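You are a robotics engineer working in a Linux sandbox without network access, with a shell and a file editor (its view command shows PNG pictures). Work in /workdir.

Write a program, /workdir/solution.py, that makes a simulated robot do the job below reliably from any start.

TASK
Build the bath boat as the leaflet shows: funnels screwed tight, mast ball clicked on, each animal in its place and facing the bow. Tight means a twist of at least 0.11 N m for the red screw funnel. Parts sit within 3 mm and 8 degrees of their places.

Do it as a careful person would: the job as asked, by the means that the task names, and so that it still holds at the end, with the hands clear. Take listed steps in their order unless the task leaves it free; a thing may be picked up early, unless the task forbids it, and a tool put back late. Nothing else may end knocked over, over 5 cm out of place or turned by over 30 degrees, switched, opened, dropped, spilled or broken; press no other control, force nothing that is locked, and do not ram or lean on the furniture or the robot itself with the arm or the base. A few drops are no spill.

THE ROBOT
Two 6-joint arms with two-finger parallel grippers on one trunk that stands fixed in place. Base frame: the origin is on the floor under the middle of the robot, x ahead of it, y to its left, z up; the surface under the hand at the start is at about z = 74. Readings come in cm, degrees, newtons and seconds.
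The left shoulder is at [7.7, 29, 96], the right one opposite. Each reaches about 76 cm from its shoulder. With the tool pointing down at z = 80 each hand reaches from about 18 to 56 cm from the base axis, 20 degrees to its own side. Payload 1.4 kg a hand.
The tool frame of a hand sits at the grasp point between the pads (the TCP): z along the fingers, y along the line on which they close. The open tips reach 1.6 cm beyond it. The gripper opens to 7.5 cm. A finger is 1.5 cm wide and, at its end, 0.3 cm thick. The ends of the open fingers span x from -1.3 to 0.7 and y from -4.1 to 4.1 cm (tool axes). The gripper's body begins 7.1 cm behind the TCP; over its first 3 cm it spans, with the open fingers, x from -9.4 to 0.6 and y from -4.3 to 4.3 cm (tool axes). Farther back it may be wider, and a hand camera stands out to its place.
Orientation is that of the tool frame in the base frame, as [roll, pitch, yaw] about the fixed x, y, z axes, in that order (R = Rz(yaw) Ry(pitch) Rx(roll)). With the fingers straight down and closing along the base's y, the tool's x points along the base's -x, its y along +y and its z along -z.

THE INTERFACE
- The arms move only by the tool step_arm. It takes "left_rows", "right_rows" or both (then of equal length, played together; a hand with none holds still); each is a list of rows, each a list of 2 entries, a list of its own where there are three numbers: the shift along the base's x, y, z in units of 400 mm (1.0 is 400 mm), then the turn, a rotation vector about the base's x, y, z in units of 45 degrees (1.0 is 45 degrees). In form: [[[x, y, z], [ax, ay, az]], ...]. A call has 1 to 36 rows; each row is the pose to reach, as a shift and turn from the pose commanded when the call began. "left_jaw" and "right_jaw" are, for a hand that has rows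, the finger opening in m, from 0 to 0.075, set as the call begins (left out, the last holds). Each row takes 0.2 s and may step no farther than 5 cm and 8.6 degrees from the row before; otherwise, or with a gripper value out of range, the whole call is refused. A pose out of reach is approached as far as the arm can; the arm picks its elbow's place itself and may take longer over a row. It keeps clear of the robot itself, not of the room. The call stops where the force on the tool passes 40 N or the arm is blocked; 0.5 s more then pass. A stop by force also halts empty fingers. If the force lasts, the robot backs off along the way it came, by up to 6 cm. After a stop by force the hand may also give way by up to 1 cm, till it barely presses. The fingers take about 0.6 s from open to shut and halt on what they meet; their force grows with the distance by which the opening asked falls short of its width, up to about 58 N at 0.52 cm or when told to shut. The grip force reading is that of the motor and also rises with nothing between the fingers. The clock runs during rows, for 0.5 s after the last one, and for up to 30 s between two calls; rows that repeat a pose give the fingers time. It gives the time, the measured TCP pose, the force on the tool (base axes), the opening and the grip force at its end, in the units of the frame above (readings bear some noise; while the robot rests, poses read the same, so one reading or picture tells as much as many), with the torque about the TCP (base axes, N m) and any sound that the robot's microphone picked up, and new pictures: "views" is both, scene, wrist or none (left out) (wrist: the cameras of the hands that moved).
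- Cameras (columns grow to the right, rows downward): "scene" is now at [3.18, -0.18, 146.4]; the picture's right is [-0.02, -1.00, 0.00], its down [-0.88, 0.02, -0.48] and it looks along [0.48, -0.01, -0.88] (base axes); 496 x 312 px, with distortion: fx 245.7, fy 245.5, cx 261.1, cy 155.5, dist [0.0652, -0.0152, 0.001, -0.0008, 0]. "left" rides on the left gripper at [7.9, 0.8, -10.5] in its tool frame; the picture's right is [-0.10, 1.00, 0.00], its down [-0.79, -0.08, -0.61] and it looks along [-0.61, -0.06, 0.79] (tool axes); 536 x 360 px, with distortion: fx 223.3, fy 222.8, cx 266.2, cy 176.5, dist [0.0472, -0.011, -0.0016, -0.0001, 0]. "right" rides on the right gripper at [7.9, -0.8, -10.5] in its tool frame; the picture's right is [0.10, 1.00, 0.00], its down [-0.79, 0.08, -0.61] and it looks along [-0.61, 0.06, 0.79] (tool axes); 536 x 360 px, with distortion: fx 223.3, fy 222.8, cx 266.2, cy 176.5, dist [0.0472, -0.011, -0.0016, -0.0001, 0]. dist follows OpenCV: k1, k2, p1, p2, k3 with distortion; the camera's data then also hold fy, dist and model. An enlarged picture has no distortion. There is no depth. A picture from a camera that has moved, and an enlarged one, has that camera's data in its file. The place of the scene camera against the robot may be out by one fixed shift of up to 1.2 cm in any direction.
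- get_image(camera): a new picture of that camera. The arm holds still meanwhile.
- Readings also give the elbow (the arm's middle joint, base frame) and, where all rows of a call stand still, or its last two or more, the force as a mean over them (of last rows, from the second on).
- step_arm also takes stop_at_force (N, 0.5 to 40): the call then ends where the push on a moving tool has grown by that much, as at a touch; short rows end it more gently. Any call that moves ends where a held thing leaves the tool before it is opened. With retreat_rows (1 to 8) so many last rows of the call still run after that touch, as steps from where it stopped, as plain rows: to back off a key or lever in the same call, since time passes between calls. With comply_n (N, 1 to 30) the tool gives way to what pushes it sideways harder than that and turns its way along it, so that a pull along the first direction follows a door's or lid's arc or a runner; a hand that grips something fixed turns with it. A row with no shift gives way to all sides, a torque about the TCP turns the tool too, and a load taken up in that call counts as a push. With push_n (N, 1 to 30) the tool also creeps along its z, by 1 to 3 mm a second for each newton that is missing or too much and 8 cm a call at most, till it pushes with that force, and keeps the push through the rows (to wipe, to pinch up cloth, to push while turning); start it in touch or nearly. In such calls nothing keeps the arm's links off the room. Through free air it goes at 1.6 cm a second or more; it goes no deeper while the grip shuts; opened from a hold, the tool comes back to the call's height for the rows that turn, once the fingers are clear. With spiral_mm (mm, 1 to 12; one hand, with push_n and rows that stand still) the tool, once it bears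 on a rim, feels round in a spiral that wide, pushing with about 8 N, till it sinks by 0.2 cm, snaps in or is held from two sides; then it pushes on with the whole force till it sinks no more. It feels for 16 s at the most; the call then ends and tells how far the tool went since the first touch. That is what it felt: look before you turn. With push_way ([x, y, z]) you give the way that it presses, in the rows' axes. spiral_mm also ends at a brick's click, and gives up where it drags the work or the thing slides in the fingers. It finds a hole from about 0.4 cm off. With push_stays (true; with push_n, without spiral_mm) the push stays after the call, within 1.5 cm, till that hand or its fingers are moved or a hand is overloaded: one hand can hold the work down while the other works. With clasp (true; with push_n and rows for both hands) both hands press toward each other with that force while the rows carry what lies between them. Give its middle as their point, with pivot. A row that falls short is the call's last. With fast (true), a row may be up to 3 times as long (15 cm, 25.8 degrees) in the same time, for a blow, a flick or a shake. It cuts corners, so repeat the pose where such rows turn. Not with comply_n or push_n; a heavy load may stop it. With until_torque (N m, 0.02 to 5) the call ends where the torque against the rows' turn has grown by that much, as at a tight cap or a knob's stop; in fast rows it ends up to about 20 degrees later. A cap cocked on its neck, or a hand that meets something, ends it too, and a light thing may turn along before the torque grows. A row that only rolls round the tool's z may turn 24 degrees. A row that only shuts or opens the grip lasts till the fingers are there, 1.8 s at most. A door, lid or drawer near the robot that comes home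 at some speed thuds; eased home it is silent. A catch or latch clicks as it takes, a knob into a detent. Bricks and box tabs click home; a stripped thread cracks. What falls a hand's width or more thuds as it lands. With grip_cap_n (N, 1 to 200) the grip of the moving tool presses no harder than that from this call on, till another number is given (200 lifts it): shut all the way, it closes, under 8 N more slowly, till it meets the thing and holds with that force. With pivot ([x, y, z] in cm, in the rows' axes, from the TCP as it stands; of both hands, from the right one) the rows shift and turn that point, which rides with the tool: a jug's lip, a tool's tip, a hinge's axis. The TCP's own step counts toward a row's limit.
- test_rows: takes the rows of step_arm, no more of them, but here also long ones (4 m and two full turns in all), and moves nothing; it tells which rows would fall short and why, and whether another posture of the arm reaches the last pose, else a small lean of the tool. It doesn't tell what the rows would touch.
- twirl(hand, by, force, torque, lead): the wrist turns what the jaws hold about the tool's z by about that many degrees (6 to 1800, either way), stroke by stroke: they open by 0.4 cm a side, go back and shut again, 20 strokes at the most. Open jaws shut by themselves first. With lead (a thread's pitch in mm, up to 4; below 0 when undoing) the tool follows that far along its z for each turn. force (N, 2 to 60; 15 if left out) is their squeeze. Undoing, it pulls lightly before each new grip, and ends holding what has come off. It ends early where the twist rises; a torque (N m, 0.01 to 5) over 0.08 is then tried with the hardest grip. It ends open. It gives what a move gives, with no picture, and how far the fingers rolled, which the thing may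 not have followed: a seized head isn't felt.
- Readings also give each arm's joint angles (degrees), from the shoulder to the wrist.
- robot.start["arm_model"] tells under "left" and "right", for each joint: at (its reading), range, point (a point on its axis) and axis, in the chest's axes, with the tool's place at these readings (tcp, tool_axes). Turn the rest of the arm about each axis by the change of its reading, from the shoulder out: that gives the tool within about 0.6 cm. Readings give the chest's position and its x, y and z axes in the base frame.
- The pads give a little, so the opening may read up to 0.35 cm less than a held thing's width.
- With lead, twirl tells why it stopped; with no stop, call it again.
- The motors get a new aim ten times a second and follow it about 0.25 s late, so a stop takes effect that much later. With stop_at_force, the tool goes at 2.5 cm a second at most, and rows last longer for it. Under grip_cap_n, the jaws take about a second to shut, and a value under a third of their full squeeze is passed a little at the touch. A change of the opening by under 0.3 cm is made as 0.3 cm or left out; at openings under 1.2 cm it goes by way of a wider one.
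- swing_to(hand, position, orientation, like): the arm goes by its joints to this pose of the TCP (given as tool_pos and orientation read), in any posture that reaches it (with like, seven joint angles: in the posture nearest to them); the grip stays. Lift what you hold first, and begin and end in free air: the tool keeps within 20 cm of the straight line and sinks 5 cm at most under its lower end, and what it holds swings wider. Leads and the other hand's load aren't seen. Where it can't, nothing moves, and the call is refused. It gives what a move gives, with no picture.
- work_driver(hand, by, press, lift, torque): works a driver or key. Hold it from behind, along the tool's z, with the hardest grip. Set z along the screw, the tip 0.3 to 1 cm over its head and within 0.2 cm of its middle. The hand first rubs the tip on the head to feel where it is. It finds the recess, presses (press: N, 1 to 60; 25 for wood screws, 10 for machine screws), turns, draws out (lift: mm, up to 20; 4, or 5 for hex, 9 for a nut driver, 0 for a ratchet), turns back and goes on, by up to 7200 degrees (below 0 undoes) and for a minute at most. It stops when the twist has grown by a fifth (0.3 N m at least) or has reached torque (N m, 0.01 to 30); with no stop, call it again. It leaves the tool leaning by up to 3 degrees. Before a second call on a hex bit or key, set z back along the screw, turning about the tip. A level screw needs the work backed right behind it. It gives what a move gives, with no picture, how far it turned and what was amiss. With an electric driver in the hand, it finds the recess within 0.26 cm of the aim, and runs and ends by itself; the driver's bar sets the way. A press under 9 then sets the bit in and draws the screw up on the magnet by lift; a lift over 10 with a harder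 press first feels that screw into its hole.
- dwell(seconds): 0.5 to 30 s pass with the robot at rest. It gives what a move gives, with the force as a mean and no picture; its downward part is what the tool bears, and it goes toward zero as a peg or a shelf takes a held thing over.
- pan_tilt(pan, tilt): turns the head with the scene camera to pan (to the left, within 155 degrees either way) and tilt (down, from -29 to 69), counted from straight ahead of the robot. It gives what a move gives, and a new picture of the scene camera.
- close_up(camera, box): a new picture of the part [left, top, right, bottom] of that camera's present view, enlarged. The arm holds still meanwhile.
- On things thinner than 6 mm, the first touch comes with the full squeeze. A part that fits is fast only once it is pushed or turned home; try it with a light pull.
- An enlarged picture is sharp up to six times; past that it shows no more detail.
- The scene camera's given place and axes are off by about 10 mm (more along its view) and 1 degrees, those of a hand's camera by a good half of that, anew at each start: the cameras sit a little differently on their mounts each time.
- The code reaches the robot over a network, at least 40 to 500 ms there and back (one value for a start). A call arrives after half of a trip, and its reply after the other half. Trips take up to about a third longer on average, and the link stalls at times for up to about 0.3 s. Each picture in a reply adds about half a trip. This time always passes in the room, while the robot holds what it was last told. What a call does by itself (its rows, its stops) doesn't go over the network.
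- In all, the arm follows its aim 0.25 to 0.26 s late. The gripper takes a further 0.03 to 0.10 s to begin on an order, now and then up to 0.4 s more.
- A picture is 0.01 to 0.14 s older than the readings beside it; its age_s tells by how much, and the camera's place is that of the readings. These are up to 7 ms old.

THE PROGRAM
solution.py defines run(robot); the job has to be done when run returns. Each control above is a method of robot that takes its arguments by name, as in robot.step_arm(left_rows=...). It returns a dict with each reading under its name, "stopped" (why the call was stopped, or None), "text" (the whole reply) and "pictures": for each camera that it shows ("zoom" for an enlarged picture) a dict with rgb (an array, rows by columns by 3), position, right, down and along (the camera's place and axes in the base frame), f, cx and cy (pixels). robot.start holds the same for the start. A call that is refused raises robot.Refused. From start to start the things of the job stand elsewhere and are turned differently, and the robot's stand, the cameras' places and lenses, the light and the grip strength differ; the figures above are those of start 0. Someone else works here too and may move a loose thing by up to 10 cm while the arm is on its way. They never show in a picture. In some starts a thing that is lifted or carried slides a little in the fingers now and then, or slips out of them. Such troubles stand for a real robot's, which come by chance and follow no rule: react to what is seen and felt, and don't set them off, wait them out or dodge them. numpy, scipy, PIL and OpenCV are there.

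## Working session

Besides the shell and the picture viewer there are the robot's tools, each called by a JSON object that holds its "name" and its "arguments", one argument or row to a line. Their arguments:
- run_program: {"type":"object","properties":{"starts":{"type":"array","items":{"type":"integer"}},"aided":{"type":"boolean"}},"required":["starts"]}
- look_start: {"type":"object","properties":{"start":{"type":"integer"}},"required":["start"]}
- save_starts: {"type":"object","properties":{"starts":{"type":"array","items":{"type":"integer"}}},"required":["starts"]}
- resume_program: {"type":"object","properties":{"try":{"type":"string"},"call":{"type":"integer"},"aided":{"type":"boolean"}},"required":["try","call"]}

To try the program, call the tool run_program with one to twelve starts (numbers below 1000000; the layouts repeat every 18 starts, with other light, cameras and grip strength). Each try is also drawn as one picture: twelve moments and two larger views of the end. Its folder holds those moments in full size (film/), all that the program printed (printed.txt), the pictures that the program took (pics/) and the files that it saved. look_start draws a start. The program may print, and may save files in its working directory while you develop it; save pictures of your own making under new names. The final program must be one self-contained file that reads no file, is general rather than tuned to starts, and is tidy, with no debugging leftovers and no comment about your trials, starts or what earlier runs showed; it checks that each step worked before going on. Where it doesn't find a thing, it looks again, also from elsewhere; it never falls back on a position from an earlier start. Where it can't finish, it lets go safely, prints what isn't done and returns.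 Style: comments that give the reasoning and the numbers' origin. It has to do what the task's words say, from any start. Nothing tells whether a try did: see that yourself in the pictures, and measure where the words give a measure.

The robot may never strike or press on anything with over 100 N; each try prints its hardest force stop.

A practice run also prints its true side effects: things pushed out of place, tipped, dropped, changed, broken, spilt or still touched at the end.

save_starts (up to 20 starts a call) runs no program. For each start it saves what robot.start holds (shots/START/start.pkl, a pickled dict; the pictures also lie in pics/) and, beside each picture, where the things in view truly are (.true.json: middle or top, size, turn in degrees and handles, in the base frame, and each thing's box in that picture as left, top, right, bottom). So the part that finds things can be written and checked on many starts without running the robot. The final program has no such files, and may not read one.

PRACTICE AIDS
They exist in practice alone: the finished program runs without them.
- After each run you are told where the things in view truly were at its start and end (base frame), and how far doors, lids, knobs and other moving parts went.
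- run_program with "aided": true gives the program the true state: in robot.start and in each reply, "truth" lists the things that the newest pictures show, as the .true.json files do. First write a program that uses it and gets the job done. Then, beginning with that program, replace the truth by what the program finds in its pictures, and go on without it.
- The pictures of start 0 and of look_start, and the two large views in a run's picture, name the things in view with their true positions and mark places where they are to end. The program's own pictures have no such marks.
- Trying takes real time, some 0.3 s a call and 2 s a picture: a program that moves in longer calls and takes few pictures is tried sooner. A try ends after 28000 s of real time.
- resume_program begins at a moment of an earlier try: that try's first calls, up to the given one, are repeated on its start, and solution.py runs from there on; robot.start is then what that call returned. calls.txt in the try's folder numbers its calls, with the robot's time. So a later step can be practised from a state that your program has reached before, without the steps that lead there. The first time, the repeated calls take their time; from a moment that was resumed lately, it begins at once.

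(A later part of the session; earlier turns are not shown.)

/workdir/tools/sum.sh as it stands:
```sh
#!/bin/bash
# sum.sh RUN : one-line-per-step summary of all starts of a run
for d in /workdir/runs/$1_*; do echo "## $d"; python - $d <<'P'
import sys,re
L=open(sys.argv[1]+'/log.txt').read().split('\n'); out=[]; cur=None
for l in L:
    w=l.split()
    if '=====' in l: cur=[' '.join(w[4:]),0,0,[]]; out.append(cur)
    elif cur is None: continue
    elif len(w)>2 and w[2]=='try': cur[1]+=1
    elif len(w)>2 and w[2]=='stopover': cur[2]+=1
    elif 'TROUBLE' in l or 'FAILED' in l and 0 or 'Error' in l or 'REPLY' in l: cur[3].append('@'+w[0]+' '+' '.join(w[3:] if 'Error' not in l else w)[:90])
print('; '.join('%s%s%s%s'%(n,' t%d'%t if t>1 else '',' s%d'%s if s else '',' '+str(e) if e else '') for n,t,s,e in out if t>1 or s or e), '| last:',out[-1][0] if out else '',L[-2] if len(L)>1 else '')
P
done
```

{"name": "run_program", "arguments": {
  "starts": [187,66,62,64,65,58,67,50]
}}

```text
start 187: the program ran to its end; ended at 1517 s after 913 calls; force stops 0; side effects: none; picture: runs/036_start187/film.png
truly, at the start (base frame, cm): blue boat hull middle [54.1, 4.8, 80.1], turned -90.0 degrees; steel ballast bar middle [38.0, 29.5, 74.8], turned -2.0 degrees; red paddle wheel middle [33.1, 39.3, 76.1], turned -7.0 degrees; cream boat deck middle [37.3, 5.0, 75.4], turned -90.0 degrees; white boat cabin middle [52.7, 30.1, 76.0], turned 138.0 degrees; green cabin roof middle [56.2, 56.1, 74.5], turned 72.0 degrees; brown boat mast middle [47.2, -28.7, 80.3], turned -119.0 degrees; striped lifebuoy middle [40.4, -18.1, 74.6], turned 140.0 degrees; striped lifebuoy middle [71.3, 4.6, 74.6], turned 93.0 degrees; yellow pennant middle [71.0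, -14.1, 75.5], turned 78.0 degrees; giraffe body middle [46.8, -20.7, 77.4], turned 146.0 degrees; giraffe head middle [68.7, -35.6, 75.8], turned 81.0 degrees; lion body middle [40.5, -26.7, 76.3], turned -21.0 degrees; lion head middle [57.0, -24.8, 75.8], turned -137.0 degrees; fox body middle [50.3, -34.6, 76.3], turned -19.0 degrees; fox head middle [31.6, -26.4, 75.7], turned -147.0 degrees
truly, at the end (base frame, cm): blue boat hull middle [32.5, 1.0, 80.1], turned -94.0 degrees; red paddle wheel middle [33.5, 15.4, 77.3], turned -94.0 degrees; cream boat deck middle [32.3, -1.3, 79.9], turned -94.0 degrees; white boat cabin middle [32.9, 6.2, 81.9], turned 86.0 degrees; green cabin roof middle [32.9, 6.1, 84.4], turned -94.0 degrees; brown boat mast middle [47.2, -28.7, 80.3], turned -119.0 degrees; striped lifebuoy middle [40.4, -18.1, 74.6], turned 140.0 degrees; striped lifebuoy middle [71.3, 4.6, 74.6], turned 93.0 degrees; yellow pennant middle [71.0, -14.1, 75.5], turned 78.0 degrees; giraffe body middle [46.8, -20.7, 77.4], turned 146.0 degrees; giraffe head middle [68.7, -35.6, 75.8], turned 81.0 degrees; lion body middle [40.5, -26.7, 76.3], turned -21.0 degrees; lion head middle [57.0, -24.8, 75.8], turned -137.0 degrees; fox body middle [50.3, -34.6, 76.3], turned -19.0 degrees; fox head middle [31.6, -26.4, 75.7], turned -147.0 degrees; red screw funnel middle [33.0, 8.9, 86.7], turned -74.0 degrees
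FAILED ['mast'] until

start 66: the program ran to its end; ended at 1406 s after 837 calls; force stops 0; side effects: none; picture: runs/036_start66/film.png
truly, at the start (base frame, cm): blue boat hull middle [66.4, -3.4, 80.1], turned 16.0 degrees; steel ballast bar middle [51.3, 12.4, 74.8], turned -159.0 degrees; red paddle wheel middle [42.7, 24.7, 76.1], turned -79.0 degrees; cream boat deck middle [38.5, -1.6, 75.4], turned -92.0 degrees; white boat cabin middle [61.6, 20.0, 76.0], turned -9.0 degrees; green cabin roof middle [42.6, 38.8, 74.5], turned 8.0 degrees; brown boat mast middle [44.5, -33.3, 80.3], turned -71.0 degrees; striped lifebuoy middle [48.7, -21.7, 74.6], turned 142.0 degrees; yellow pennant middle [51.0, -41.4, 75.5], turned 52.0 degrees; giraffe body middle [37.8, -33.8, 77.4], turned -84.0 degrees; lion body middle [39.4, -26.2, 76.3], turned -48.0 degrees; lion head middle [60.3, -39.9, 75.8], turned -57.0 degrees; fox body middle [51.5, -48.0, 76.3], turned -21.0 degrees; fox head middle [60.9, -19.7, 75.7], turned 70.0 degrees; red screw funnel middle [56.1, 35.3, 75.8], turned -154.0 degrees; red screw funnel middle [50.5, 23.7, 75.8], turned 9.0 degrees
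truly, at the end (base frame, cm): blue boat hull middle [35.7, 2.1, 80.1], turned -93.0 degrees; red paddle wheel middle [36.7, 16.6, 77.3], turned -93.0 degrees; cream boat deck middle [35.6, -0.2, 79.9], turned -93.0 degrees; white boat cabin middle [36.0, 7.3, 81.9], turned -94.0 degrees; green cabin roof middle [36.0, 7.3, 84.4], turned -94.0 degrees; brown boat mast middle [44.5, -33.3, 80.3], turned -71.0 degrees; striped lifebuoy middle [48.7, -21.7, 74.6], turned 142.0 degrees; striped lifebuoy middle [53.2, -34.4, 74.6], turned 96.0 degrees; yellow pennant middle [51.0, -41.4, 75.5], turned 52.0 degrees; giraffe body middle [37.8, -33.8, 77.4], turned -84.0 degrees; giraffe head middle [67.9, -36.2, 75.8], turned -56.0 degrees; lion body middle [39.4, -26.2, 76.3], turned -48.0 degrees; lion head middle [60.3, -39.9, 75.8], turned -57.0 degrees; fox body middle [51.5, -48.0, 76.3], turned -21.0 degrees; fox head middle [60.9, -19.7, 75.7], turned 70.0 degrees; red screw funnel middle [36.2, 10.0, 86.7], turned 154.0 degrees
FAILED ['mast'] until

start 62: the program ran to its end; ended at 1482 s after 772 calls; force stops 0; side effects: none; picture: runs/036_start62/film.png
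truly, at the start (base frame, cm): blue boat hull middle [64.3, 2.7, 80.1], turned -2.0 degrees; steel ballast bar middle [54.9, 38.0, 74.8], turned 69.0 degrees; red paddle wheel middle [27.6, 27.8, 76.1], turned 56.0 degrees; cream boat deck middle [32.5, 2.8, 75.4], turned -89.0 degrees; white boat cabin middle [38.8, 43.5, 76.0], turned 27.0 degrees; green cabin roof middle [52.9, 21.6, 74.5], turned -142.0 degrees; brown boat mast middle [37.1, -33.2, 80.3], turned -99.0 degrees; striped lifebuoy middle [32.8, -17.0, 74.6], turned -100.0 degrees; striped lifebuoy middle [31.0, -25.2, 74.6], turned 163.0 degrees; yellow pennant middle [47.4, -30.4, 75.5], turned 130.0 degrees; giraffe body middle [56.1, -8.3, 77.4], turned -39.0 degrees; giraffe head middle [45.0, -18.0, 75.8], turned -173.0 degrees; lion body middle [62.6, -37.0, 76.3], turned 119.0 degrees; lion head middle [55.3, -33.8, 75.8], turned 11.0 degrees; fox body middle [53.3, -15.6, 76.3], turned 30.0 degrees; fox head middle [38.2, -43.1, 75.7], turned -171.0 degrees
truly, at the end (base frame, cm): blue boat hull middle [30.7, 4.8, 80.1], turned -94.0 degrees; red paddle wheel middle [31.7, 19.3, 77.3], turned -94.0 degrees; cream boat deck middle [30.6, 2.6, 79.9], turned -94.0 degrees; white boat cabin middle [31.1, 10.0, 81.9], turned -94.0 degrees; green cabin roof middle [31.1, 10.0, 84.4], turned 86.0 degrees; brown boat mast middle [37.1, -33.2, 80.3], turned -99.0 degrees; striped lifebuoy middle [32.8, -17.0, 74.6], turned -100.0 degrees; striped lifebuoy middle [31.0, -25.2, 74.6], turned 163.0 degrees; yellow pennant middle [47.4, -30.4, 75.5], turned 130.0 degrees; giraffe body middle [56.1, -8.3, 77.4], turned -39.0 degrees; giraffe head middle [45.0, -18.0, 75.8], turned -173.0 degrees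; lion body middle [62.6, -37.0, 76.3], turned 119.0 degrees; lion head middle [55.3, -33.8, 75.8], turned 11.0 degrees; fox body middle [53.3, -15.6, 76.3], turned 30.0 degrees; fox head middle [38.2, -43.1, 75.7], turned -171.0 degrees; red screw funnel middle [30.9, 7.4, 86.7], turned -174.0 degrees
FAILED ['mast'] until

start 64: the program ran to its end; ended at 1989 s after 1156 calls; force stops 0; side effects: none; picture: runs/036_start64/film.png
truly, at the start (base frame, cm): blue boat hull middle [64.3, -9.7, 80.1], turned 21.0 degrees; steel ballast bar middle [59.3, 29.6, 74.8], turned -169.0 degrees; red paddle wheel middle [41.4, 30.6, 76.1], turned 85.0 degrees; cream boat deck middle [32.9, -0.5, 75.4], turned -85.0 degrees; white boat cabin middle [48.5, 7.7, 76.0], turned -159.0 degrees; green cabin roof middle [51.3, 19.4, 74.5], turned -1.0 degrees; brown boat mast middle [41.7, -45.7, 80.3], turned -127.0 degrees; striped lifebuoy middle [34.7, -21.9, 74.6], turned 31.0 degrees; striped lifebuoy middle [34.7, -43.6, 74.6], turned -17.0 degrees; giraffe body middle [41.1, -27.1, 77.4], turned 123.0 degrees; giraffe head middle [26.1, -25.1, 75.8], turned 17.0 degrees; lion body middle [56.0, -30.8, 76.3], turned 77.0 degrees; lion head middle [41.3, -21.3, 75.8], turned 66.0 degrees; fox body middle [48.8, -27.6, 76.3], turned -75.0 degrees; fox head middle [55.5, -38.0, 75.7], turned -138.0 degrees; red screw funnel middle [49.1, 26.7, 75.8], turned 5.0 degrees
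truly, at the end (base frame, cm): blue boat hull middle [33.9, 1.8, 80.1], turned -100.0 degrees; red paddle wheel middle [36.4, 16.2, 77.3], turned -100.0 degrees; cream boat deck middle [33.6, -0.4, 79.9], turned -100.0 degrees; white boat cabin middle [34.8, 6.9, 81.9], turned 80.0 degrees; green cabin roof middle [34.9, 6.9, 84.4], turned -100.0 degrees; brown boat mast middle [41.7, -45.7, 80.3], turned -127.0 degrees; striped lifebuoy middle [34.7, -21.9, 74.6], turned 31.0 degrees; striped lifebuoy middle [34.7, -43.6, 74.6], turned -17.0 degrees; yellow pennant middle [67.3, -36.6, 75.5], turned 90.0 degrees; giraffe body middle [41.1, -27.1, 77.4], turned 123.0 degrees; giraffe head middle [26.1, -25.1, 75.8], turned 17.0 degrees; lion body middle [56.0, -30.8, 76.3], turned 77.0 degrees; lion head middle [41.3, -21.3, 75.8], turned 66.0 degrees; fox body middle [48.8, -27.6, 76.3], turned -75.0 degrees; fox head middle [55.5, -38.0, 75.7], turned -138.0 degrees; red screw funnel middle [35.3, 9.6, 86.7], turned 49.0 degrees
FAILED ['mast'] until

start 65: the program ran to its end; ended at 1425 s after 797 calls; force stops 0; side effects: none; picture: runs/036_start65/film.png
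truly, at the start (base frame, cm): blue boat hull middle [66.9, -10.2, 80.1], turned -21.0 degrees; steel ballast bar middle [56.1, 7.7, 74.8], turned 67.0 degrees; red paddle wheel middle [33.9, 24.3, 76.1], turned 51.0 degrees; cream boat deck middle [41.4, -7.2, 75.4], turned -91.0 degrees; white boat cabin middle [52.4, 34.9, 76.0], turned -166.0 degrees; green cabin roof middle [47.4, 16.3, 74.5], turned -20.0 degrees; brown boat mast middle [51.0, -48.0, 80.3], turned -129.0 degrees; striped lifebuoy middle [40.9, -25.9, 74.6], turned -2.0 degrees; striped lifebuoy middle [40.4, -33.2, 74.6], turned -24.0 degrees; yellow pennant middle [62.6, -45.8, 75.5], turned -37.0 degrees; giraffe body middle [57.9, -33.0, 77.4], turned -88.0 degrees; giraffe head middle [35.7, -51.1, 75.8], turned -49.0 degrees; lion body middle [37.4, -42.2, 76.3], turned -79.0 degrees; lion head middle [71.3, -26.7, 75.8], turned 98.0 degrees; fox body middle [50.8, -31.9, 76.3], turned -145.0 degrees; fox head middle [67.2, -33.6, 75.7], turned -57.0 degrees
truly, at the end (base frame, cm): blue boat hull middle [37.0, -7.9, 80.1], turned -93.0 degrees; red paddle wheel middle [37.8, 6.6, 77.3], turned -93.0 degrees; cream boat deck middle [36.9, -10.2, 79.9], turned -93.0 degrees; white boat cabin middle [37.3, -2.7, 81.9], turned 87.0 degrees; green cabin roof middle [37.3, -2.7, 84.4], turned -93.0 degrees; brown boat mast middle [51.0, -48.0, 80.3], turned -129.0 degrees; yellow pennant middle [62.6, -45.8, 75.5], turned -37.0 degrees; giraffe body middle [57.9, -33.0, 77.4], turned -88.0 degrees; giraffe head middle [35.7, -51.1, 75.8], turned -49.0 degrees; lion body middle [37.4, -42.2, 76.3], turned -79.0 degrees; lion head middle [71.3, -26.7, 75.8], turned 98.0 degrees; fox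 head middle [67.2, -33.6, 75.7], turned -57.0 degrees; red screw funnel middle [37.5, 0.0, 86.7], turned 37.0 degrees; red screw funnel middle [37.2, -5.4, 86.7], turned -87.0 degrees; red mast ball middle [36.9, 10.2, 74.9], turned 24.0 degrees
FAILED ['mast'] until

start 58: the program ran to its end; ended at 1352 s after 798 calls; force stops 0; side effects: none; picture: runs/036_start58/film.png
truly, at the start (base frame, cm): blue boat hull middle [64.1, 3.7, 80.1], turned -180.0 degrees; red paddle wheel middle [33.9, 26.0, 76.1], turned -10.0 degrees; cream boat deck middle [38.8, 5.0, 75.4], turned -90.0 degrees; white boat cabin middle [60.1, 24.2, 76.0], turned -25.0 degrees; green cabin roof middle [49.4, 39.8, 74.5], turned -65.0 degrees; brown boat mast middle [37.2, -20.9, 80.3], turned -104.0 degrees; striped lifebuoy middle [35.7, -35.4, 74.6], turned -80.0 degrees; striped lifebuoy middle [52.6, -31.2, 74.6], turned -163.0 degrees; yellow pennant middle [61.3, -40.1, 75.5], turned 52.0 degrees; giraffe body middle [49.8, -10.4, 77.4], turned -150.0 degrees; giraffe head middle [44.0, -22.4, 75.8], turned -167.0 degrees; lion body middle [50.2, -43.5, 76.3], turned -132.0 degrees; lion head middle [45.4, -15.8, 75.8], turned -169.0 degrees; fox body middle [62.4, -9.2, 76.3], turned -78.0 degrees; fox head middle [61.4, -16.6, 75.7], turned -100.0 degrees; red screw funnel middle [49.8, 50.9, 75.8], turned 128.0 degrees
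truly, at the end (base frame, cm): blue boat hull middle [35.7, -0.9, 80.1], turned -99.0 degrees; red paddle wheel middle [38.1, 13.5, 77.3], turned -99.0 degrees; cream boat deck middle [35.3, -3.1, 79.9], turned -99.0 degrees; white boat cabin middle [36.5, 4.3, 81.9], turned -99.0 degrees; green cabin roof middle [36.6, 4.2, 84.4], turned -99.0 degrees; brown boat mast middle [37.2, -20.9, 80.3], turned -104.0 degrees; striped lifebuoy middle [35.7, -35.4, 74.6], turned -80.0 degrees; striped lifebuoy middle [52.6, -31.2, 74.6], turned -163.0 degrees; yellow pennant middle [61.3, -40.1, 75.5], turned 52.0 degrees; giraffe body middle [49.8, -10.4, 77.4], turned -150.0 degrees; giraffe head middle [44.0, -22.4, 75.8], turned -167.0 degrees; lion body middle [50.2, -43.5, 76.3], turned -132.0 degrees; lion head middle [45.4, -15.8, 75.8], turned -169.0 degrees; fox body middle [62.4, -9.2, 76.3], turned -78.0 degrees; fox head middle [61.4, -16.6, 75.7], turned -100.0 degrees; red screw funnel middle [37.0, 7.0, 86.7], turned 133.0 degrees
FAILED ['mast'] until

start 67: the program ran to its end; ended at 1557 s after 945 calls; force stops 0; side effects: none; picture: runs/036_start67/film.png
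truly, at the start (base frame, cm): blue boat hull middle [52.2, 3.7, 80.1], turned -87.0 degrees; steel ballast bar middle [37.3, 26.8, 74.8], turned -27.0 degrees; red paddle wheel middle [35.7, 35.7, 76.1], turned 179.0 degrees; cream boat deck middle [34.0, 4.5, 75.4], turned -100.0 degrees; white boat cabin middle [55.2, 31.2, 76.0], turned -94.0 degrees; green cabin roof middle [40.4, 53.4, 74.5], turned -163.0 degrees; brown boat mast middle [38.8, -34.1, 80.3], turned -91.0 degrees; striped lifebuoy middle [51.3, -20.5, 74.6], turned 78.0 degrees; striped lifebuoy middle [30.7, -23.1, 74.6], turned 178.0 degrees; yellow pennant middle [28.6, -38.9, 75.5], turned 5.0 degrees; giraffe body middle [30.0, -33.4, 77.4], turned 82.0 degrees; giraffe head middle [41.4, -17.7, 75.8], turned 11.0 degrees; lion body middle [71.3, -3.5, 76.3], turned -99.0 degrees; lion head middle [62.6, -28.4, 75.8], turned -5.0 degrees; fox body middle [40.6, -39.3, 76.3], turned 41.0 degrees; fox head middle [41.7, -27.9, 75.7], turned -128.0 degrees
truly, at the end (base frame, cm): blue boat hull middle [33.9, 2.5, 80.1], turned -84.0 degrees; red paddle wheel middle [32.5, 17.0, 77.3], turned 96.0 degrees; cream boat deck middle [34.2, 0.2, 79.9], turned -84.0 degrees; white boat cabin middle [33.3, 7.6, 81.9], turned 96.0 degrees; green cabin roof middle [33.3, 7.6, 84.4], turned 96.0 degrees; brown boat mast middle [38.8, -34.1, 80.3], turned -91.0 degrees; striped lifebuoy middle [51.3, -20.5, 74.6], turned 78.0 degrees; striped lifebuoy middle [30.7, -23.1, 74.6], turned 178.0 degrees; yellow pennant middle [28.6, -38.9, 75.5], turned 5.0 degrees; giraffe body middle [30.0, -33.4, 77.4], turned 82.0 degrees; giraffe head middle [41.4, -17.7, 75.8], turned 11.0 degrees; lion body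 middle [71.3, -3.5, 76.3], turned -99.0 degrees; lion head middle [62.6, -28.4, 75.8], turned -5.0 degrees; fox body middle [40.6, -39.3, 76.3], turned 41.0 degrees; fox head middle [41.7, -27.9, 75.7], turned -128.0 degrees; red screw funnel middle [33.6, 5.0, 86.7], turned 82.0 degrees
FAILED ['mast'] until

start 50: the program ran to its end; ended at 1534 s after 958 calls; force stops 0; side effects: none; picture: runs/036_start50/film.png
truly, at the start (base frame, cm): blue boat hull middle [58.7, 4.9, 80.1], turned -94.0 degrees; steel ballast bar middle [48.9, 37.7, 74.8], turned -88.0 degrees; red paddle wheel middle [40.1, 35.6, 76.1], turned 144.0 degrees; cream boat deck middle [42.8, 6.1, 75.4], turned -88.0 degrees; white boat cabin middle [68.8, 29.4, 76.0], turned -144.0 degrees; green cabin roof middle [40.2, 51.0, 74.5], turned 28.0 degrees; brown boat mast middle [38.8, -20.3, 80.3], turned -110.0 degrees; striped lifebuoy middle [31.8, -19.2, 74.6], turned 2.0 degrees; striped lifebuoy middle [54.1, -17.6, 74.6], turned 82.0 degrees; yellow pennant middle [36.4, -28.7, 75.5], turned 57.0 degrees; giraffe body middle [56.0, -42.3, 77.4], turned 51.0 degrees; giraffe head middle [56.8, -26.0, 75.8], turned 102.0 degrees; lion body middle [45.2, -18.4, 76.3], turned -163.0 degrees; lion head middle [34.1, -12.4, 75.8], turned 17.0 degrees; fox body middle [51.7, -34.6, 76.3], turned -98.0 degrees; fox head middle [61.7, -33.2, 75.7], turned -124.0 degrees
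truly, at the end (base frame, cm): blue boat hull middle [38.2, 9.0, 80.1], turned -96.0 degrees; red paddle wheel middle [39.7, 23.4, 77.3], turned 84.0 degrees; cream boat deck middle [38.0, 6.7, 79.9], turned -96.0 degrees; white boat cabin middle [38.8, 14.2, 81.9], turned 84.0 degrees; green cabin roof middle [38.8, 14.1, 84.4], turned -96.0 degrees; brown boat mast middle [38.8, -20.3, 80.3], turned -110.0 degrees; striped lifebuoy middle [31.8, -19.2, 74.6], turned 2.0 degrees; striped lifebuoy middle [54.1, -17.6, 74.6], turned 82.0 degrees; yellow pennant middle [36.4, -28.7, 75.5], turned 57.0 degrees; giraffe body middle [56.0, -42.3, 77.4], turned 51.0 degrees; giraffe head middle [56.8, -26.0, 75.8], turned 102.0 degrees; lion body middle [45.2, -18.4, 76.3], turned -163.0 degrees; lion head middle [34.1, -12.4, 75.8], turned 17.0 degrees; fox body middle [51.7, -34.6, 76.3], turned -98.0 degrees; fox head middle [61.7, -33.2, 75.7], turned -124.0 degrees; red screw funnel middle [38.4, 11.5, 86.7], turned 86.0 degrees
FAILED ['mast'] until
```

```bash
cd /workdir; tools/sum.sh 036 | cut -c1-600; for s in 64 67; do echo "== $s"; sed -n '/===== 7 funnel/,$p' runs/036_start$s/log.txt | grep -v " load \|attempt\|tighten\|measure\|CHECKP" | sed "s/ \+/ /g; s/'//g" | awk '/ thread /{t=$0; sub(/.* thread /,"",t); next} / turn /{print $0 " || " t; next} {print}' | cut -c1-210 | sed 's/twist//; s/height/h/; s/opening/o/'; done
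```

```text
## /workdir/runs/036_start187
ballast t13 s1 ["@319 the ballast doesn't find its place"]; deck ["@384 the deck isn't where it was"]; funnel s1 | last: mast  913 1517 end, real 1457 s
## /workdir/runs/036_start50
setup ['@97 the deck or the hull has been moved']; ballast t5; cabin s1; funnel t11 | last: mast  958 1534 end, real 1543 s
## /workdir/runs/036_start58
ballast t2 s1; funnel ["@567 a funnel doesn't get tight"]; funnel ["@693 a funnel doesn't get tight"] | last: mast  798 1352 end, real 1301 s
## /workdir/runs/036_start62
ballast t6 | last: mast  772 1482 end, real 1398 s
## /workdir/runs/036_start64
setup ['@97 the deck or the hull has been moved', '@192 the deck or the hull has been moved']; hull s1 ["@362 the fingers don't get round the hull"]; wheel ["@405 the wheel isn't where it was"]; ballast t14 s2 ["@572 the ballast doesn't find its place"]; funnel ["@917 a funnel doesn't get tight"]; funnel t2 ["@1048 a funnel doesn't get tight"] | last: mast 1156 1988 end, real 1771 s
## /workdir/runs/036_start65
cabin ["@310 the cabin isn't in the fingers"]; funnel ["@474 a funnel doesn't get tight"]; funnel ["@763 a funnel doesn't get tight"] | last: mast  797 1425 end, real 1374 s
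## /workdir/runs/036_start66
hull s1; ballast t2; funnel t11 | last: mast  837 1406 end, real 1431 s
## /workdir/runs/036_start67
ballast t4 ["@245 the ballast isn't seated", "@284 the ballast isn't seated", '@308 the right arm stopped short (stopped in row 5 (right hand): the held thing left the tool; ', '@327 the ballast is out of reach', '@342 the ballast is out of reach', '@357 the ballast is out of reach']; funnel ["@597 a funnel doesn't get tight"]; funnel ["@904 a funnel doesn't get tight"] | last: mast  945 1557 end, real 1508 s
== 64
 753 1150 ===== 7 funnel
 759 1158 refind funnel 0.80 [-0.24 0.26 0. ] [ 0. -0. 0.] 0.01
 762 1165 come down funnel [-0.06 0.02 0.17]
 763 1167 grip funnel left 0.73 tilt 0.01 miss [-0.05 0.03 0.17] width 2.40 2.35 [-21. 22. 119. 41. 2. 22.]
 769 1179 observer right -4.33 [ 10. -15. 115. 87. -58. -93.]
 786 1201 try funnel 0 [ 0.07 -0.09 1.19] 0.34 0.00 entry 1.40 aside [0. 0.] [0. 0.]
 796 1213 turn -179.98  0.10 h 1.10 1.16 0.82 o 2.30 || [ 0. -0.01 1.16] [0.82, 0.55, 0.86, 0.62] [33.48 -3.32 74. ] y-90.6 l0.0 [-0.1 -0.1 -0.07] [-0. 0.1 0.1]
 807 1237 turn -179.97  0.06 h 1.06 1.07 0.83 o 2.28 || [-0.01 -0.02 1.07] [0.83, 0.54, 0.86, 0.63] [33.48 -3.24 74. ] y-90.9 l0.0 [-0.1 -0.08 -0.07] [0.1 0.1 0.1]
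 818 1260 turn -179.97  0.10 h 0.97 0.98 0.84 o 2.27 || [-0. -0.02 0.98] [0.84, 0.57, 0.78, 0.62] [33.49 -3.2 74. ] y-91.1 l0.0 [-0.05 -0.01 -0.05] [0. 0.1 0.3]
 829 1284 turn -179.98  0.13 h 0.88 0.88 0.82 o 2.27 || [-0.01 -0.02 0.88] [0.82, 0.50, 0.84, 0.61] [33.48 -3.17 74. ] y-91.3 l0.0 [-0.08 -0.06 -0.03] [-0. 0.1 0.2]
 840 1308 turn -180.07  0.05 h 0.78 0.78 0.81 o 2.27 || [-0. -0.01 0.78] [0.81, 0.54, 0.76, 0.62] [33.56 -3.15 74. ] y-92.0 l0.0 [-0.11 -0.07 -0.05] [0. 0.2 0.2]
 851 1331 turn -180.38  0.12 h 0.68 0.68 0.81 o 2.23 || [-0. -0.01 0.68] [0.81, 0.51, 0.82, 0.72] [33.61 -3.08 74. ] y-92.9 l0.0 [-0.01 -0.08 -0.05] [-0.1 0. 0.3]
 862 1355 turn -179.89  0.10 h 0.58 0.57 0.79 o 2.27 || [ 0. -0.01 0.57] [0.79, 0.45, 0.80, 0.64] [33.58 -3.03 74. ] y-93.0 l0.0 [-0.17 -0.12 -0.04] [-0. 0.2 0. ]
 873 1379 turn -179.80  0.10 h 0.47 0.46 0.82 o 2.27 || [-0. -0.01 0.46] [0.82, 0.39, 0.85, 0.72] [33.55 -2.96 74. ] y-93.4 l0.0 [-0.18 -0.14 -0.07] [-0. 0.2 -0.1]
 884 1403 turn -179.79  0.11 h 0.36 0.37 0.77 o 2.27 || [ 0. -0.01 0.37] [0.77, 0.47, 0.84, 0.70] [33.51 -2.94 74. ] y-93.6 l0.0 [-0.12 -0.09 -0.05] [-0.1 0.2 0.2]
 895 1427 turn -180.08  0.06 h 0.27 0.27 0.00 o 2.28 || [-0. -0.02 0.27] [0.82, 0.39, 0.83, 0.73] [33.51 -2.91 74. ] y-94.2 l0.0 [-0.14 -0.16 -0.03] [-0.1 0. 0. ]
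 906 1458 turn -180.07  0.10 h 0.17 0.16 0.00 o 2.27 || [ 0. -0.01 0.16] [0.74, 0.44, 0.86, 0.67] [33.53 -2.86 74. ] y-94.6 l0.0 [-0.09 -0.08 -0.07] [-0. 0.2 0.3]
 917 1492 turn -177.65  -0.08 h 0.07 0.07 0.00 o 2.22 || [ 0. -0.02 0.07] [0.79, 0.50, 0.81, 0.65] [33.57 -2.78 74. ] y-95.3 l0.0 [-0.11 -0.14 -0.03] [-0.1 0. 0.2]
 917 1492 TROUBLE a funnel doesnt get tight
 927 1522 locate funnel [-4.74 -0.08 11.13] y0.1 l0.8 0.74 hull 0.70 [33.58 -2.62 74. ] y-95.7 l0.0
 927 1522 refind funnel 0.74 [ 0.06 -0.08 0.23] [0.6 0.5 0.1] 0.76
 930 1529 come down funnel [ 0.06 0.1 -0.03]
 931 1531 grip funnel left 0.89 tilt 0.76 miss [ 0.09 -0.07 -0.03] width 2.40 2.41 [-38. 35. 67. 79. 2. -64.]
 931 1531 observer right -3.92 [ 9. -16. 119. 82. -53. -91.]
 938 1542 turn -1.40  -0.09 h 0.23 0.06 0.88 o 2.41 || [ 0.02 -0.02 0.06] [0.88, 0.90, 0.80, 0.75] [33.54 -2.67 74. ] y-98.5 l0.0 [ 0.06 0.02 -0.03] [ 0.4 -0.2 -0.1]
 950 1571 ===== 8 funnel
 955 1579 refind funnel 0.73 [-0.09 0.25 0. ] [ 0. -0. -0.] 0.01
 958 1586 come down funnel [0.21 0.02 0.27]
 959 1588 come down funnel [-0. 0.01 0.2 ]
 960 1590 grip funnel left 0.78 tilt 0.01 miss [-0. -0.01 0.2 ] width 2.40 2.25 [-3. 59. 52. 71. 2. -5.]
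 966 1601 observer right -3.67 [ 15. 16. 91. 35. -36. -32.]
 978 1616 try funnel 0 [0.01 0.06 1.22] 0.36 0.00 entry 1.40 aside [0. 0.] [0. 0.]
 983 1620 try funnel 1 [-0.03 -0.16 1.34] 0.20 0.00 entry 1.40 aside [-0.03 -0. ] [-0. 0.]
 993 1632 turn -178.88  0.09 h 1.10 1.19 0.87 o 2.25 || [-0.01 -0.01 1.19] [0.87, 0.41, 0.69, 0.85] [33.24 -2.54 74.01] y-98.1 l0.0 [-0.19 0.08 -0. ] [ 0.1 0.3 -0.1]
1004 1656 turn -180.31  0.09 h 1.09 1.13 0.90 o 2.28 || [-0. -0.02 1.13] [0.90, 0.53, 0.70, 0.89] [33.34 -2.31 74.01] y-98.8 l0.0 [-0.14 0.14 -0.02] [0.1 0.2 0. ]
1015 1680 turn -179.71  0.05 h 1.03 1.05 0.82 o 2.25 || [-0. -0.01 1.05] [0.82, 0.57, 0.68, 0.84] [33.4 -2.16 74.01] y-99.0 l0.1 [-0.2 0.17 0.03] [ 0.1 0.4 -0.1]
1026 1704 turn -180.22  0.05 h 0.95 0.96 0.00 o 2.25 || [-0.01 -0.02 0.96] [0.87, 0.47, 0.63, 0.82] [33.48 -2.02 74.02] y-99.4 l0.1 [-0.18 0.23 0.05] [ 0.2 0.3 -0.1]
1037 1728 turn -179.93  0.06 h 0.85 0.86 0.00 o 2.25 || [-0.01 -0. 0.86] [0.85, 0.55, 0.67, 0.82] [33.51 -1.9 74.02] y-99.6 l0.1 [-0.22 0.22 0.06] [ 0.2 0.4 -0.2]
1048 1752 turn -179.73  0.09 h 0.75 0.76 0.00 o 2.27 || [-0.01 -0.01 0.76] [0.85, 0.50, 0.59, 0.81] [33.51 -1.75 74.02] y-99.6 l0.1 [-0.23 0.26 0.04] [ 0.2 0.5 -0.2]
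1048 1752 TROUBLE a funnel doesnt get tight
1058 1777 locate funnel [-10.12 -0.06 11.7 ] y0.1 l0.7 0.73 hull 0.80 [33.61 -2.04 74. ] y-99.9 l0.0
1058 1777 refind funnel 0.73 [ 0.08 -0.06 0.26] [0.4 0.6 0.1] 0.66
1061 1785 come down funnel [ 0.07 -0.17 0. ]
1062 1787 grip funnel left 0.97 tilt 0.66 miss [-0.04 0.17 0.01] width 2.40 2.40 [-29. 28. 77. 77. 2. -66.]
1062 1787 observer right -3.61 [ 12. 29. 65. 92. -56. -91.]
1070 1806 turn -179.44  0.12 h 0.70 0.58 0.83 o 2.39 || [-0.01 -0.02 0.58] [0.83, 0.41, 0.72, 0.62] [33.62 -1.93 74. ] y-99.5 l0.0 [-0.18 -0.02 0. ] [-0. 0.1 -0.2]
1081 1830 turn -179.73  0.12 h 0.48 0.50 0.81 o 2.28 || [-0.01 -0.02 0.5 ] [0.81, 0.46, 0.69, 0.57] [33.67 -1.66 74.01] y-99.3 l0.0 [-0.16 0.14 -0.02] [ 0.1 0.1 -0.1]
1092 1854 turn -179.66  0.05 h 0.40 0.41 0.85 o 2.27 || [-0.01 -0.01 0.41] [0.85, 0.45, 0.65, 0.57] [33.69 -1.37 74.01] y-98.8 l0.0 [-0.2 0.2 -0.03] [0.3 0.1 0.1]
1103 1877 turn -180.15  0.09 h 0.31 0.34 0.88 o 2.25 || [-0.01 -0.01 0.34] [0.88, 0.40, 0.61, 0.57] [33.73 -1.02 74.01] y-99.2 l0.0 [-0.18 0.25 0.04] [ 0.4 -0. 0.1]
1114 1901 turn -180.14  0.10 h 0.24 0.25 0.82 o 2.25 || [-0.01 -0.01 0.25] [0.82, 0.28, 0.68, 0.55] [33.77 -0.76 74.01] y-98.9 l0.0 [-0.17 0.28 0.1 ] [0.3 0. 0.3]
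1125 1932 turn -179.64  0.01 h 0.15 0.14 0.81 o 2.28 || [-0.01 -0.01 0.14] [0.81, 0.41, 0.67, 0.60] [33.8 -0.43 74.01] y-99.1 l0.0 [-0.17 0.36 0.04] [0.2 0.2 0.1]
1135 1949 turn -22.08  -0.06 h 0.12 0.15 0.90 o 2.27 || [-0. -0.02 0.15] [0.90, 0.59, 0.75, 0.68] [33.66 -0.21 74.01] y-98.4 l0.1 [0.04 0.39 0.04] [ 0.3 0. -0.1]
1156 1988 ===== 9 mast
1156 1988 FAILED until
1156 1988 end, real 1771 s
== 67
 526 696 ===== 7 funnel
 531 705 refind funnel 0.81 [-0.08 0.27 0. ] [ 0. -0. 0.] 0.01
 534 711 come down funnel [-0.3 -0.12 0.08]
 535 714 come down funnel [ 0.18 -0.09 -0.21]
 536 715 grip funnel left 7.37 tilt 30.01 miss [ 0.02 0.14 -0.26] width 2.40 2.26 [19. 75. 20. 53. 1. 2.]
 542 728 observer right -4.55 [ 13. 25. 68. 73. -52. -78.]
 554 745 try funnel 0 [0.06 0.03 1.14] 0.19 0.00 entry 1.40 aside [0. 0.] [0. 0.]
 564 757 turn -179.72  0.08 h 1.10 1.11 0.83 o 2.26 || [-0.02 -0. 1.11] [0.83, 0.55, 0.82, 0.82] [34.21 -2.35 74. ] y-89.6 l0.0 [ 0.04 -0.06 0.06] [-0.1 -0.2 -0. ]
 575 781 turn -180.01  0.09 h 1.01 1.03 0.00 o 2.26 || [-0.01 -0.01 1.03] [0.87, 0.50, 0.82, 0.84] [34.23 -2.3 74.01] y-89.6 l0.0 [0.06 0.01 0.08] [-0.1 -0.3 -0.1]
 586 805 turn -180.00  0.08 h 0.91 0.97 0.00 o 2.29 || [-0.01 0. 0.97] [0.88, 0.48, 0.81, 0.82] [34.14 -2.19 74.01] y-89.6 l0.0 [-0.02 -0.03 0.07] [ 0. -0.5 -0.4]
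 597 828 turn -180.11  0.08 h 0.81 0.87 0.00 o 2.29 || [-0.01 -0. 0.87] [0.85, 0.49, 0.80, 0.83] [34.11 -2.12 74.01] y-89.6 l0.0 [0.03 0.07 0.13] [ 0. -0.5 -0.3]
 597 828 TROUBLE a funnel doesnt get tight
 609 861 locate funnel [-4.8 0.03 11.96] y-0.1 l0.9 0.70 hull 0.86 [34.17 -2.36 74. ] y-89.4 l0.0
 609 861 refind funnel 0.70 [-0. 0.03 -0.11] [-0.6 0.6 -0.1] 0.89
 612 868 come down funnel [0.02 0.01 0.05]
 613 870 grip funnel right 0.86 tilt 0.89 miss [0. 0.02 0.05] width 2.40 2.41 [ 55. 38. 58. 76. -3. -62.]
 613 870 observer left -3.96 [ 5. -25. 120. 76. 52. 79.]
 621 888 turn -179.62  0.06 h 0.96 0.77 0.71 o 2.38 || [-0.03 -0.01 0.77] [0.71, 0.59, 0.89, 0.76] [34.39 -2.34 74. ] y-89.9 l0.0 [ 0.27 -0.15 -0.02] [ 0.2 -0. -0.3]
 632 910 turn -179.36  0.07 h 0.67 0.68 0.71 o 2.41 || [-0.03 -0.02 0.68] [0.71, 0.60, 0.87, 0.78] [34.56 -2.4 74.01] y-90.2 l0.0 [ 0.27 -0.16 -0.03] [ 0.1 -0.1 -0.1]
 643 933 turn -179.46  0.09 h 0.58 0.61 0.71 o 2.38 || [-0.03 -0.02 0.61] [0.71, 0.51, 0.78, 0.79] [34.83 -2.43 74.01] y-91.5 l0.0 [ 0.4 -0.23 0.01] [ 0.2 -0.2 -0.4]
 654 957 turn -179.45  0.07 h 0.51 0.53 0.70 o 2.38 || [-0.04 -0.02 0.53] [0.70, 0.63, 0.76, 0.76] [35.17 -2.47 74.01] y-93.3 l0.0 [ 0.51 -0.25 0.05] [ 0.3 -0.2 -0.5]
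 665 980 turn -179.04  0.05 h 0.43 0.45 0.56 o 2.44 || [-0.04 -0.02 0.45] [0.56, 0.65, 0.73, 0.78] [35.46 -2.5 74.01] y-94.8 l0.0 [ 0.54 -0.37 0.06] [ 0.2 -0.1 -0.7]
 676 1004 turn -179.44  0.07 h 0.35 0.38 0.60 o 2.41 || [-0.04 -0.03 0.38] [0.60, 0.54, 0.73, 0.79] [36. -2.63 74.01] y-97.9 l0.0 [ 0.6 -0.36 0.04] [ 0.2 -0.4 -0.7]
 687 1027 turn -179.71  0.06 h 0.28 0.27 0.62 o 2.29 || [-0.04 -0.02 0.27] [0.62, 0.54, 0.75, 0.81] [36.61 -2.82 74.01] y-100.5 l0.0 [ 0.77 -0.5 0.09] [ 0.2 -0.5 -0.9]
 698 1059 turn -179.98  0.06 h 0.17 0.20 0.63 o 2.35 || [-0.04 -0.02 0.2 ] [0.63, 0.49, 0.74, 0.77] [37.32 -3.07 74.02] y-104.8 l0.0 [ 0.74 -0.52 0.04] [ 0.1 -0.4 -0.9]
 708 1080 turn -81.98  -0.08 h 0.15 0.13 0.81 o 2.29 || [-0.02 -0.01 0.13] [0.81, 0.48, 0.73, 0.75] [37.81 -3.37 74.01] y-107.1 l0.0 [ 0.76 -0.62 0.01] [-0. -0.4 -1.1]
 721 1109 ===== 8 funnel
 728 1126 locate deck [0. 0. 4.48] y-0.1 l0.4 0.88 hull 0.00 [37.43 -2.72 74. ] y-107.2 l0.0
 728 1126 refind deck 0.88 [-0.03 -0.02 -0.03] [ 0.1 0.1 -0.3] 0.38
 731 1132 come down deck [-0.09 0.03 0.09]
 732 1134 grip deck left 0.43 tilt 11.75 miss [-0.03 0.09 0.09] width 0.45 0.46 [-56. 46. 66. 74. -10. 48.]
 734 1143 tow deck left [37.43 -2.72 74. ] y-107.2 l0.0 [34.39 -2.53 74. ] y-90.0 l0.0 [34.78 -2.33 74. ] y-90.5 l0.0
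 738 1152 find boat 0.69 [0.33 0.23 0. ] [-0. -0. -0.]
 740 1152 survey [] MISSING []
 740 1152 survey [] MISSING []
 746 1161 refind funnel 0.83 [-0.12 0.29 0. ] [ 0. -0. -0.] 0.01
 749 1167 come down funnel [ 0.11 -0.11 -0.14]
 750 1169 grip funnel left 5.32 tilt 30.01 miss [ 0.02 0.11 -0.18] width 2.40 2.41 [10. 69. 32. 48. 4. 6.]
 756 1181 observer right -3.81 [ 20. 33. 47. 81. -45. -70.]
 773 1200 try funnel 0 [0. 0.04 1.15] 0.21 0.00 entry 1.40 aside [0. 0.] [0. 0.]
 783 1212 turn -179.59  0.10 h 1.10 1.12 0.77 o 2.41 || [-0.03 0.01 1.12] [0.77, 0.33, 0.77, 0.84] [34.95 -1.96 74.01] y-90.4 l0.0 [0.17 0.16 0.13] [-0.2 -0.2 0.2]
 794 1236 turn -179.88  0.10 h 1.02 1.04 0.80 o 2.46 || [-0.03 0. 1.04] [0.80, 0.31, 0.75, 0.82] [34.92 -1.84 74.01] y-90.3 l0.0 [0.15 0.23 0.19] [-0.1 -0.3 0.1]
 805 1259 turn -180.28  0.13 h 0.94 0.96 0.79 o 2.46 || [-0.03 -0. 0.96] [0.79, 0.20, 0.73, 0.81] [34.87 -1.7 74.01] y-90.0 l0.0 [0.13 0.31 0.16] [ 0.1 -0.3 0.1]
 816 1281 turn -180.10  0.12 h 0.86 0.87 0.77 o 2.44 || [-0.03 0. 0.87] [0.77, 0.19, 0.75, 0.82] [34.82 -1.59 74.01] y-89.8 l0.0 [0.13 0.35 0.19] [ 0.1 -0.3 0. ]
 827 1305 turn -179.89  0.08 h 0.77 0.77 0.72 o 2.44 || [-0.03 0. 0.77] [0.72, 0.24, 0.71, 0.80] [34.7 -1.38 74.01] y-88.3 l0.0 [0.01 0.31 0.2 ] [ 0.2 -0.2 -0.1]
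 838 1328 turn -180.20  0.09 h 0.67 0.67 0.75 o 2.44 || [-0.03 0.01 0.67] [0.75, 0.21, 0.70, 0.82] [34.62 -1.2 74.01] y-87.6 l0.0 [0.09 0.45 0.22] [ 0.2 -0.2 0.1]
 849 1350 turn -180.61  0.10 h 0.57 0.57 0.68 o 2.44 || [-0.03 0.01 0.57] [0.68, 0.27, 0.72, 0.86] [34.56 -1.01 74.01] y-86.5 l0.1 [0.09 0.43 0.25] [ 0.1 -0.1 0.1]
 860 1373 turn -180.62  0.08 h 0.47 0.46 0.73 o 2.44 || [-0.02 0.01 0.46] [0.73, 0.27, 0.70, 0.84] [34.45 -0.87 74.01] y-86.1 l0.0 [0.08 0.48 0.2 ] [ 0.1 -0. 0.2]
 871 1395 turn -179.82  0.10 h 0.36 0.35 0.73 o 2.44 || [-0.02 -0.02 0.35] [0.73, 0.45, 0.69, 0.86] [34.27 -0.69 74.01] y-85.9 l0.1 [0.03 0.41 0.2 ] [ 0.1 -0. 0. ]
 882 1417 turn -180.62  0.12 h 0.25 0.25 0.00 o 2.41 || [-0.02 -0. 0.25] [0.72, 0.24, 0.70, 0.83] [34.19 -0.48 74.01] y-84.8 l0.1 [0.03 0.4 0.19] [-0. -0. -0.1]
 893 1446 turn -179.94  0.07 h 0.15 0.16 0.00 o 2.29 || [-0.02 -0.02 0.16] [0.73, 0.30, 0.69, 0.84] [33.85 -0.05 74.01] y-83.6 l0.1 [0.02 0.41 0.15] [ 0.1 -0. -0.2]
 904 1475 turn -180.26  0.09 h 0.05 0.06 0.00 o 2.29 || [-0.02 -0.01 0.06] [0.72, 0.34, 0.73, 0.83] [33.69 0.17 74.01] y-83.0 l0.1 [0.06 0.42 0.16] [-0.1 -0.1 -0.2]
 904 1475 TROUBLE a funnel doesnt get tight
 914 1502 locate funnel [-10.16 -0.05 11.11] y0.1 l0.9 0.58 hull 0.77 [33.86 -0.29 74. ] y-82.3 l0.0
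 914 1502 refind funnel 0.58 [ 0.04 -0.05 0.07] [ 0.9 -0.1 0.1] 0.88
 917 1509 come down funnel [ 0.04 -0.02 0.02]
 918 1511 grip funnel left 0.98 tilt 0.88 miss [0.02 0.04 0.02] width 2.40 2.38 [-31. 18. 92. 68. -1. -70.]
 918 1511 observer right -3.49 [ 20. 34. 45. 69. -52. -56.]
 925 1522 turn -26.59  -0.06 h 0.20 -0.00 0.88 o 2.38 || [-0.02 0.01 -0. ] [0.88, 0.73, 0.91, 0.88] [34.14 -0.45 73.99] y-82.1 l0.0 [ 0.23 -0.21 -0.1 ] [-0.4 -0.1 0.2]
 945 1557 ===== 9 mast
 945 1557 FAILED until
 945 1557 end, real 1508 s
```

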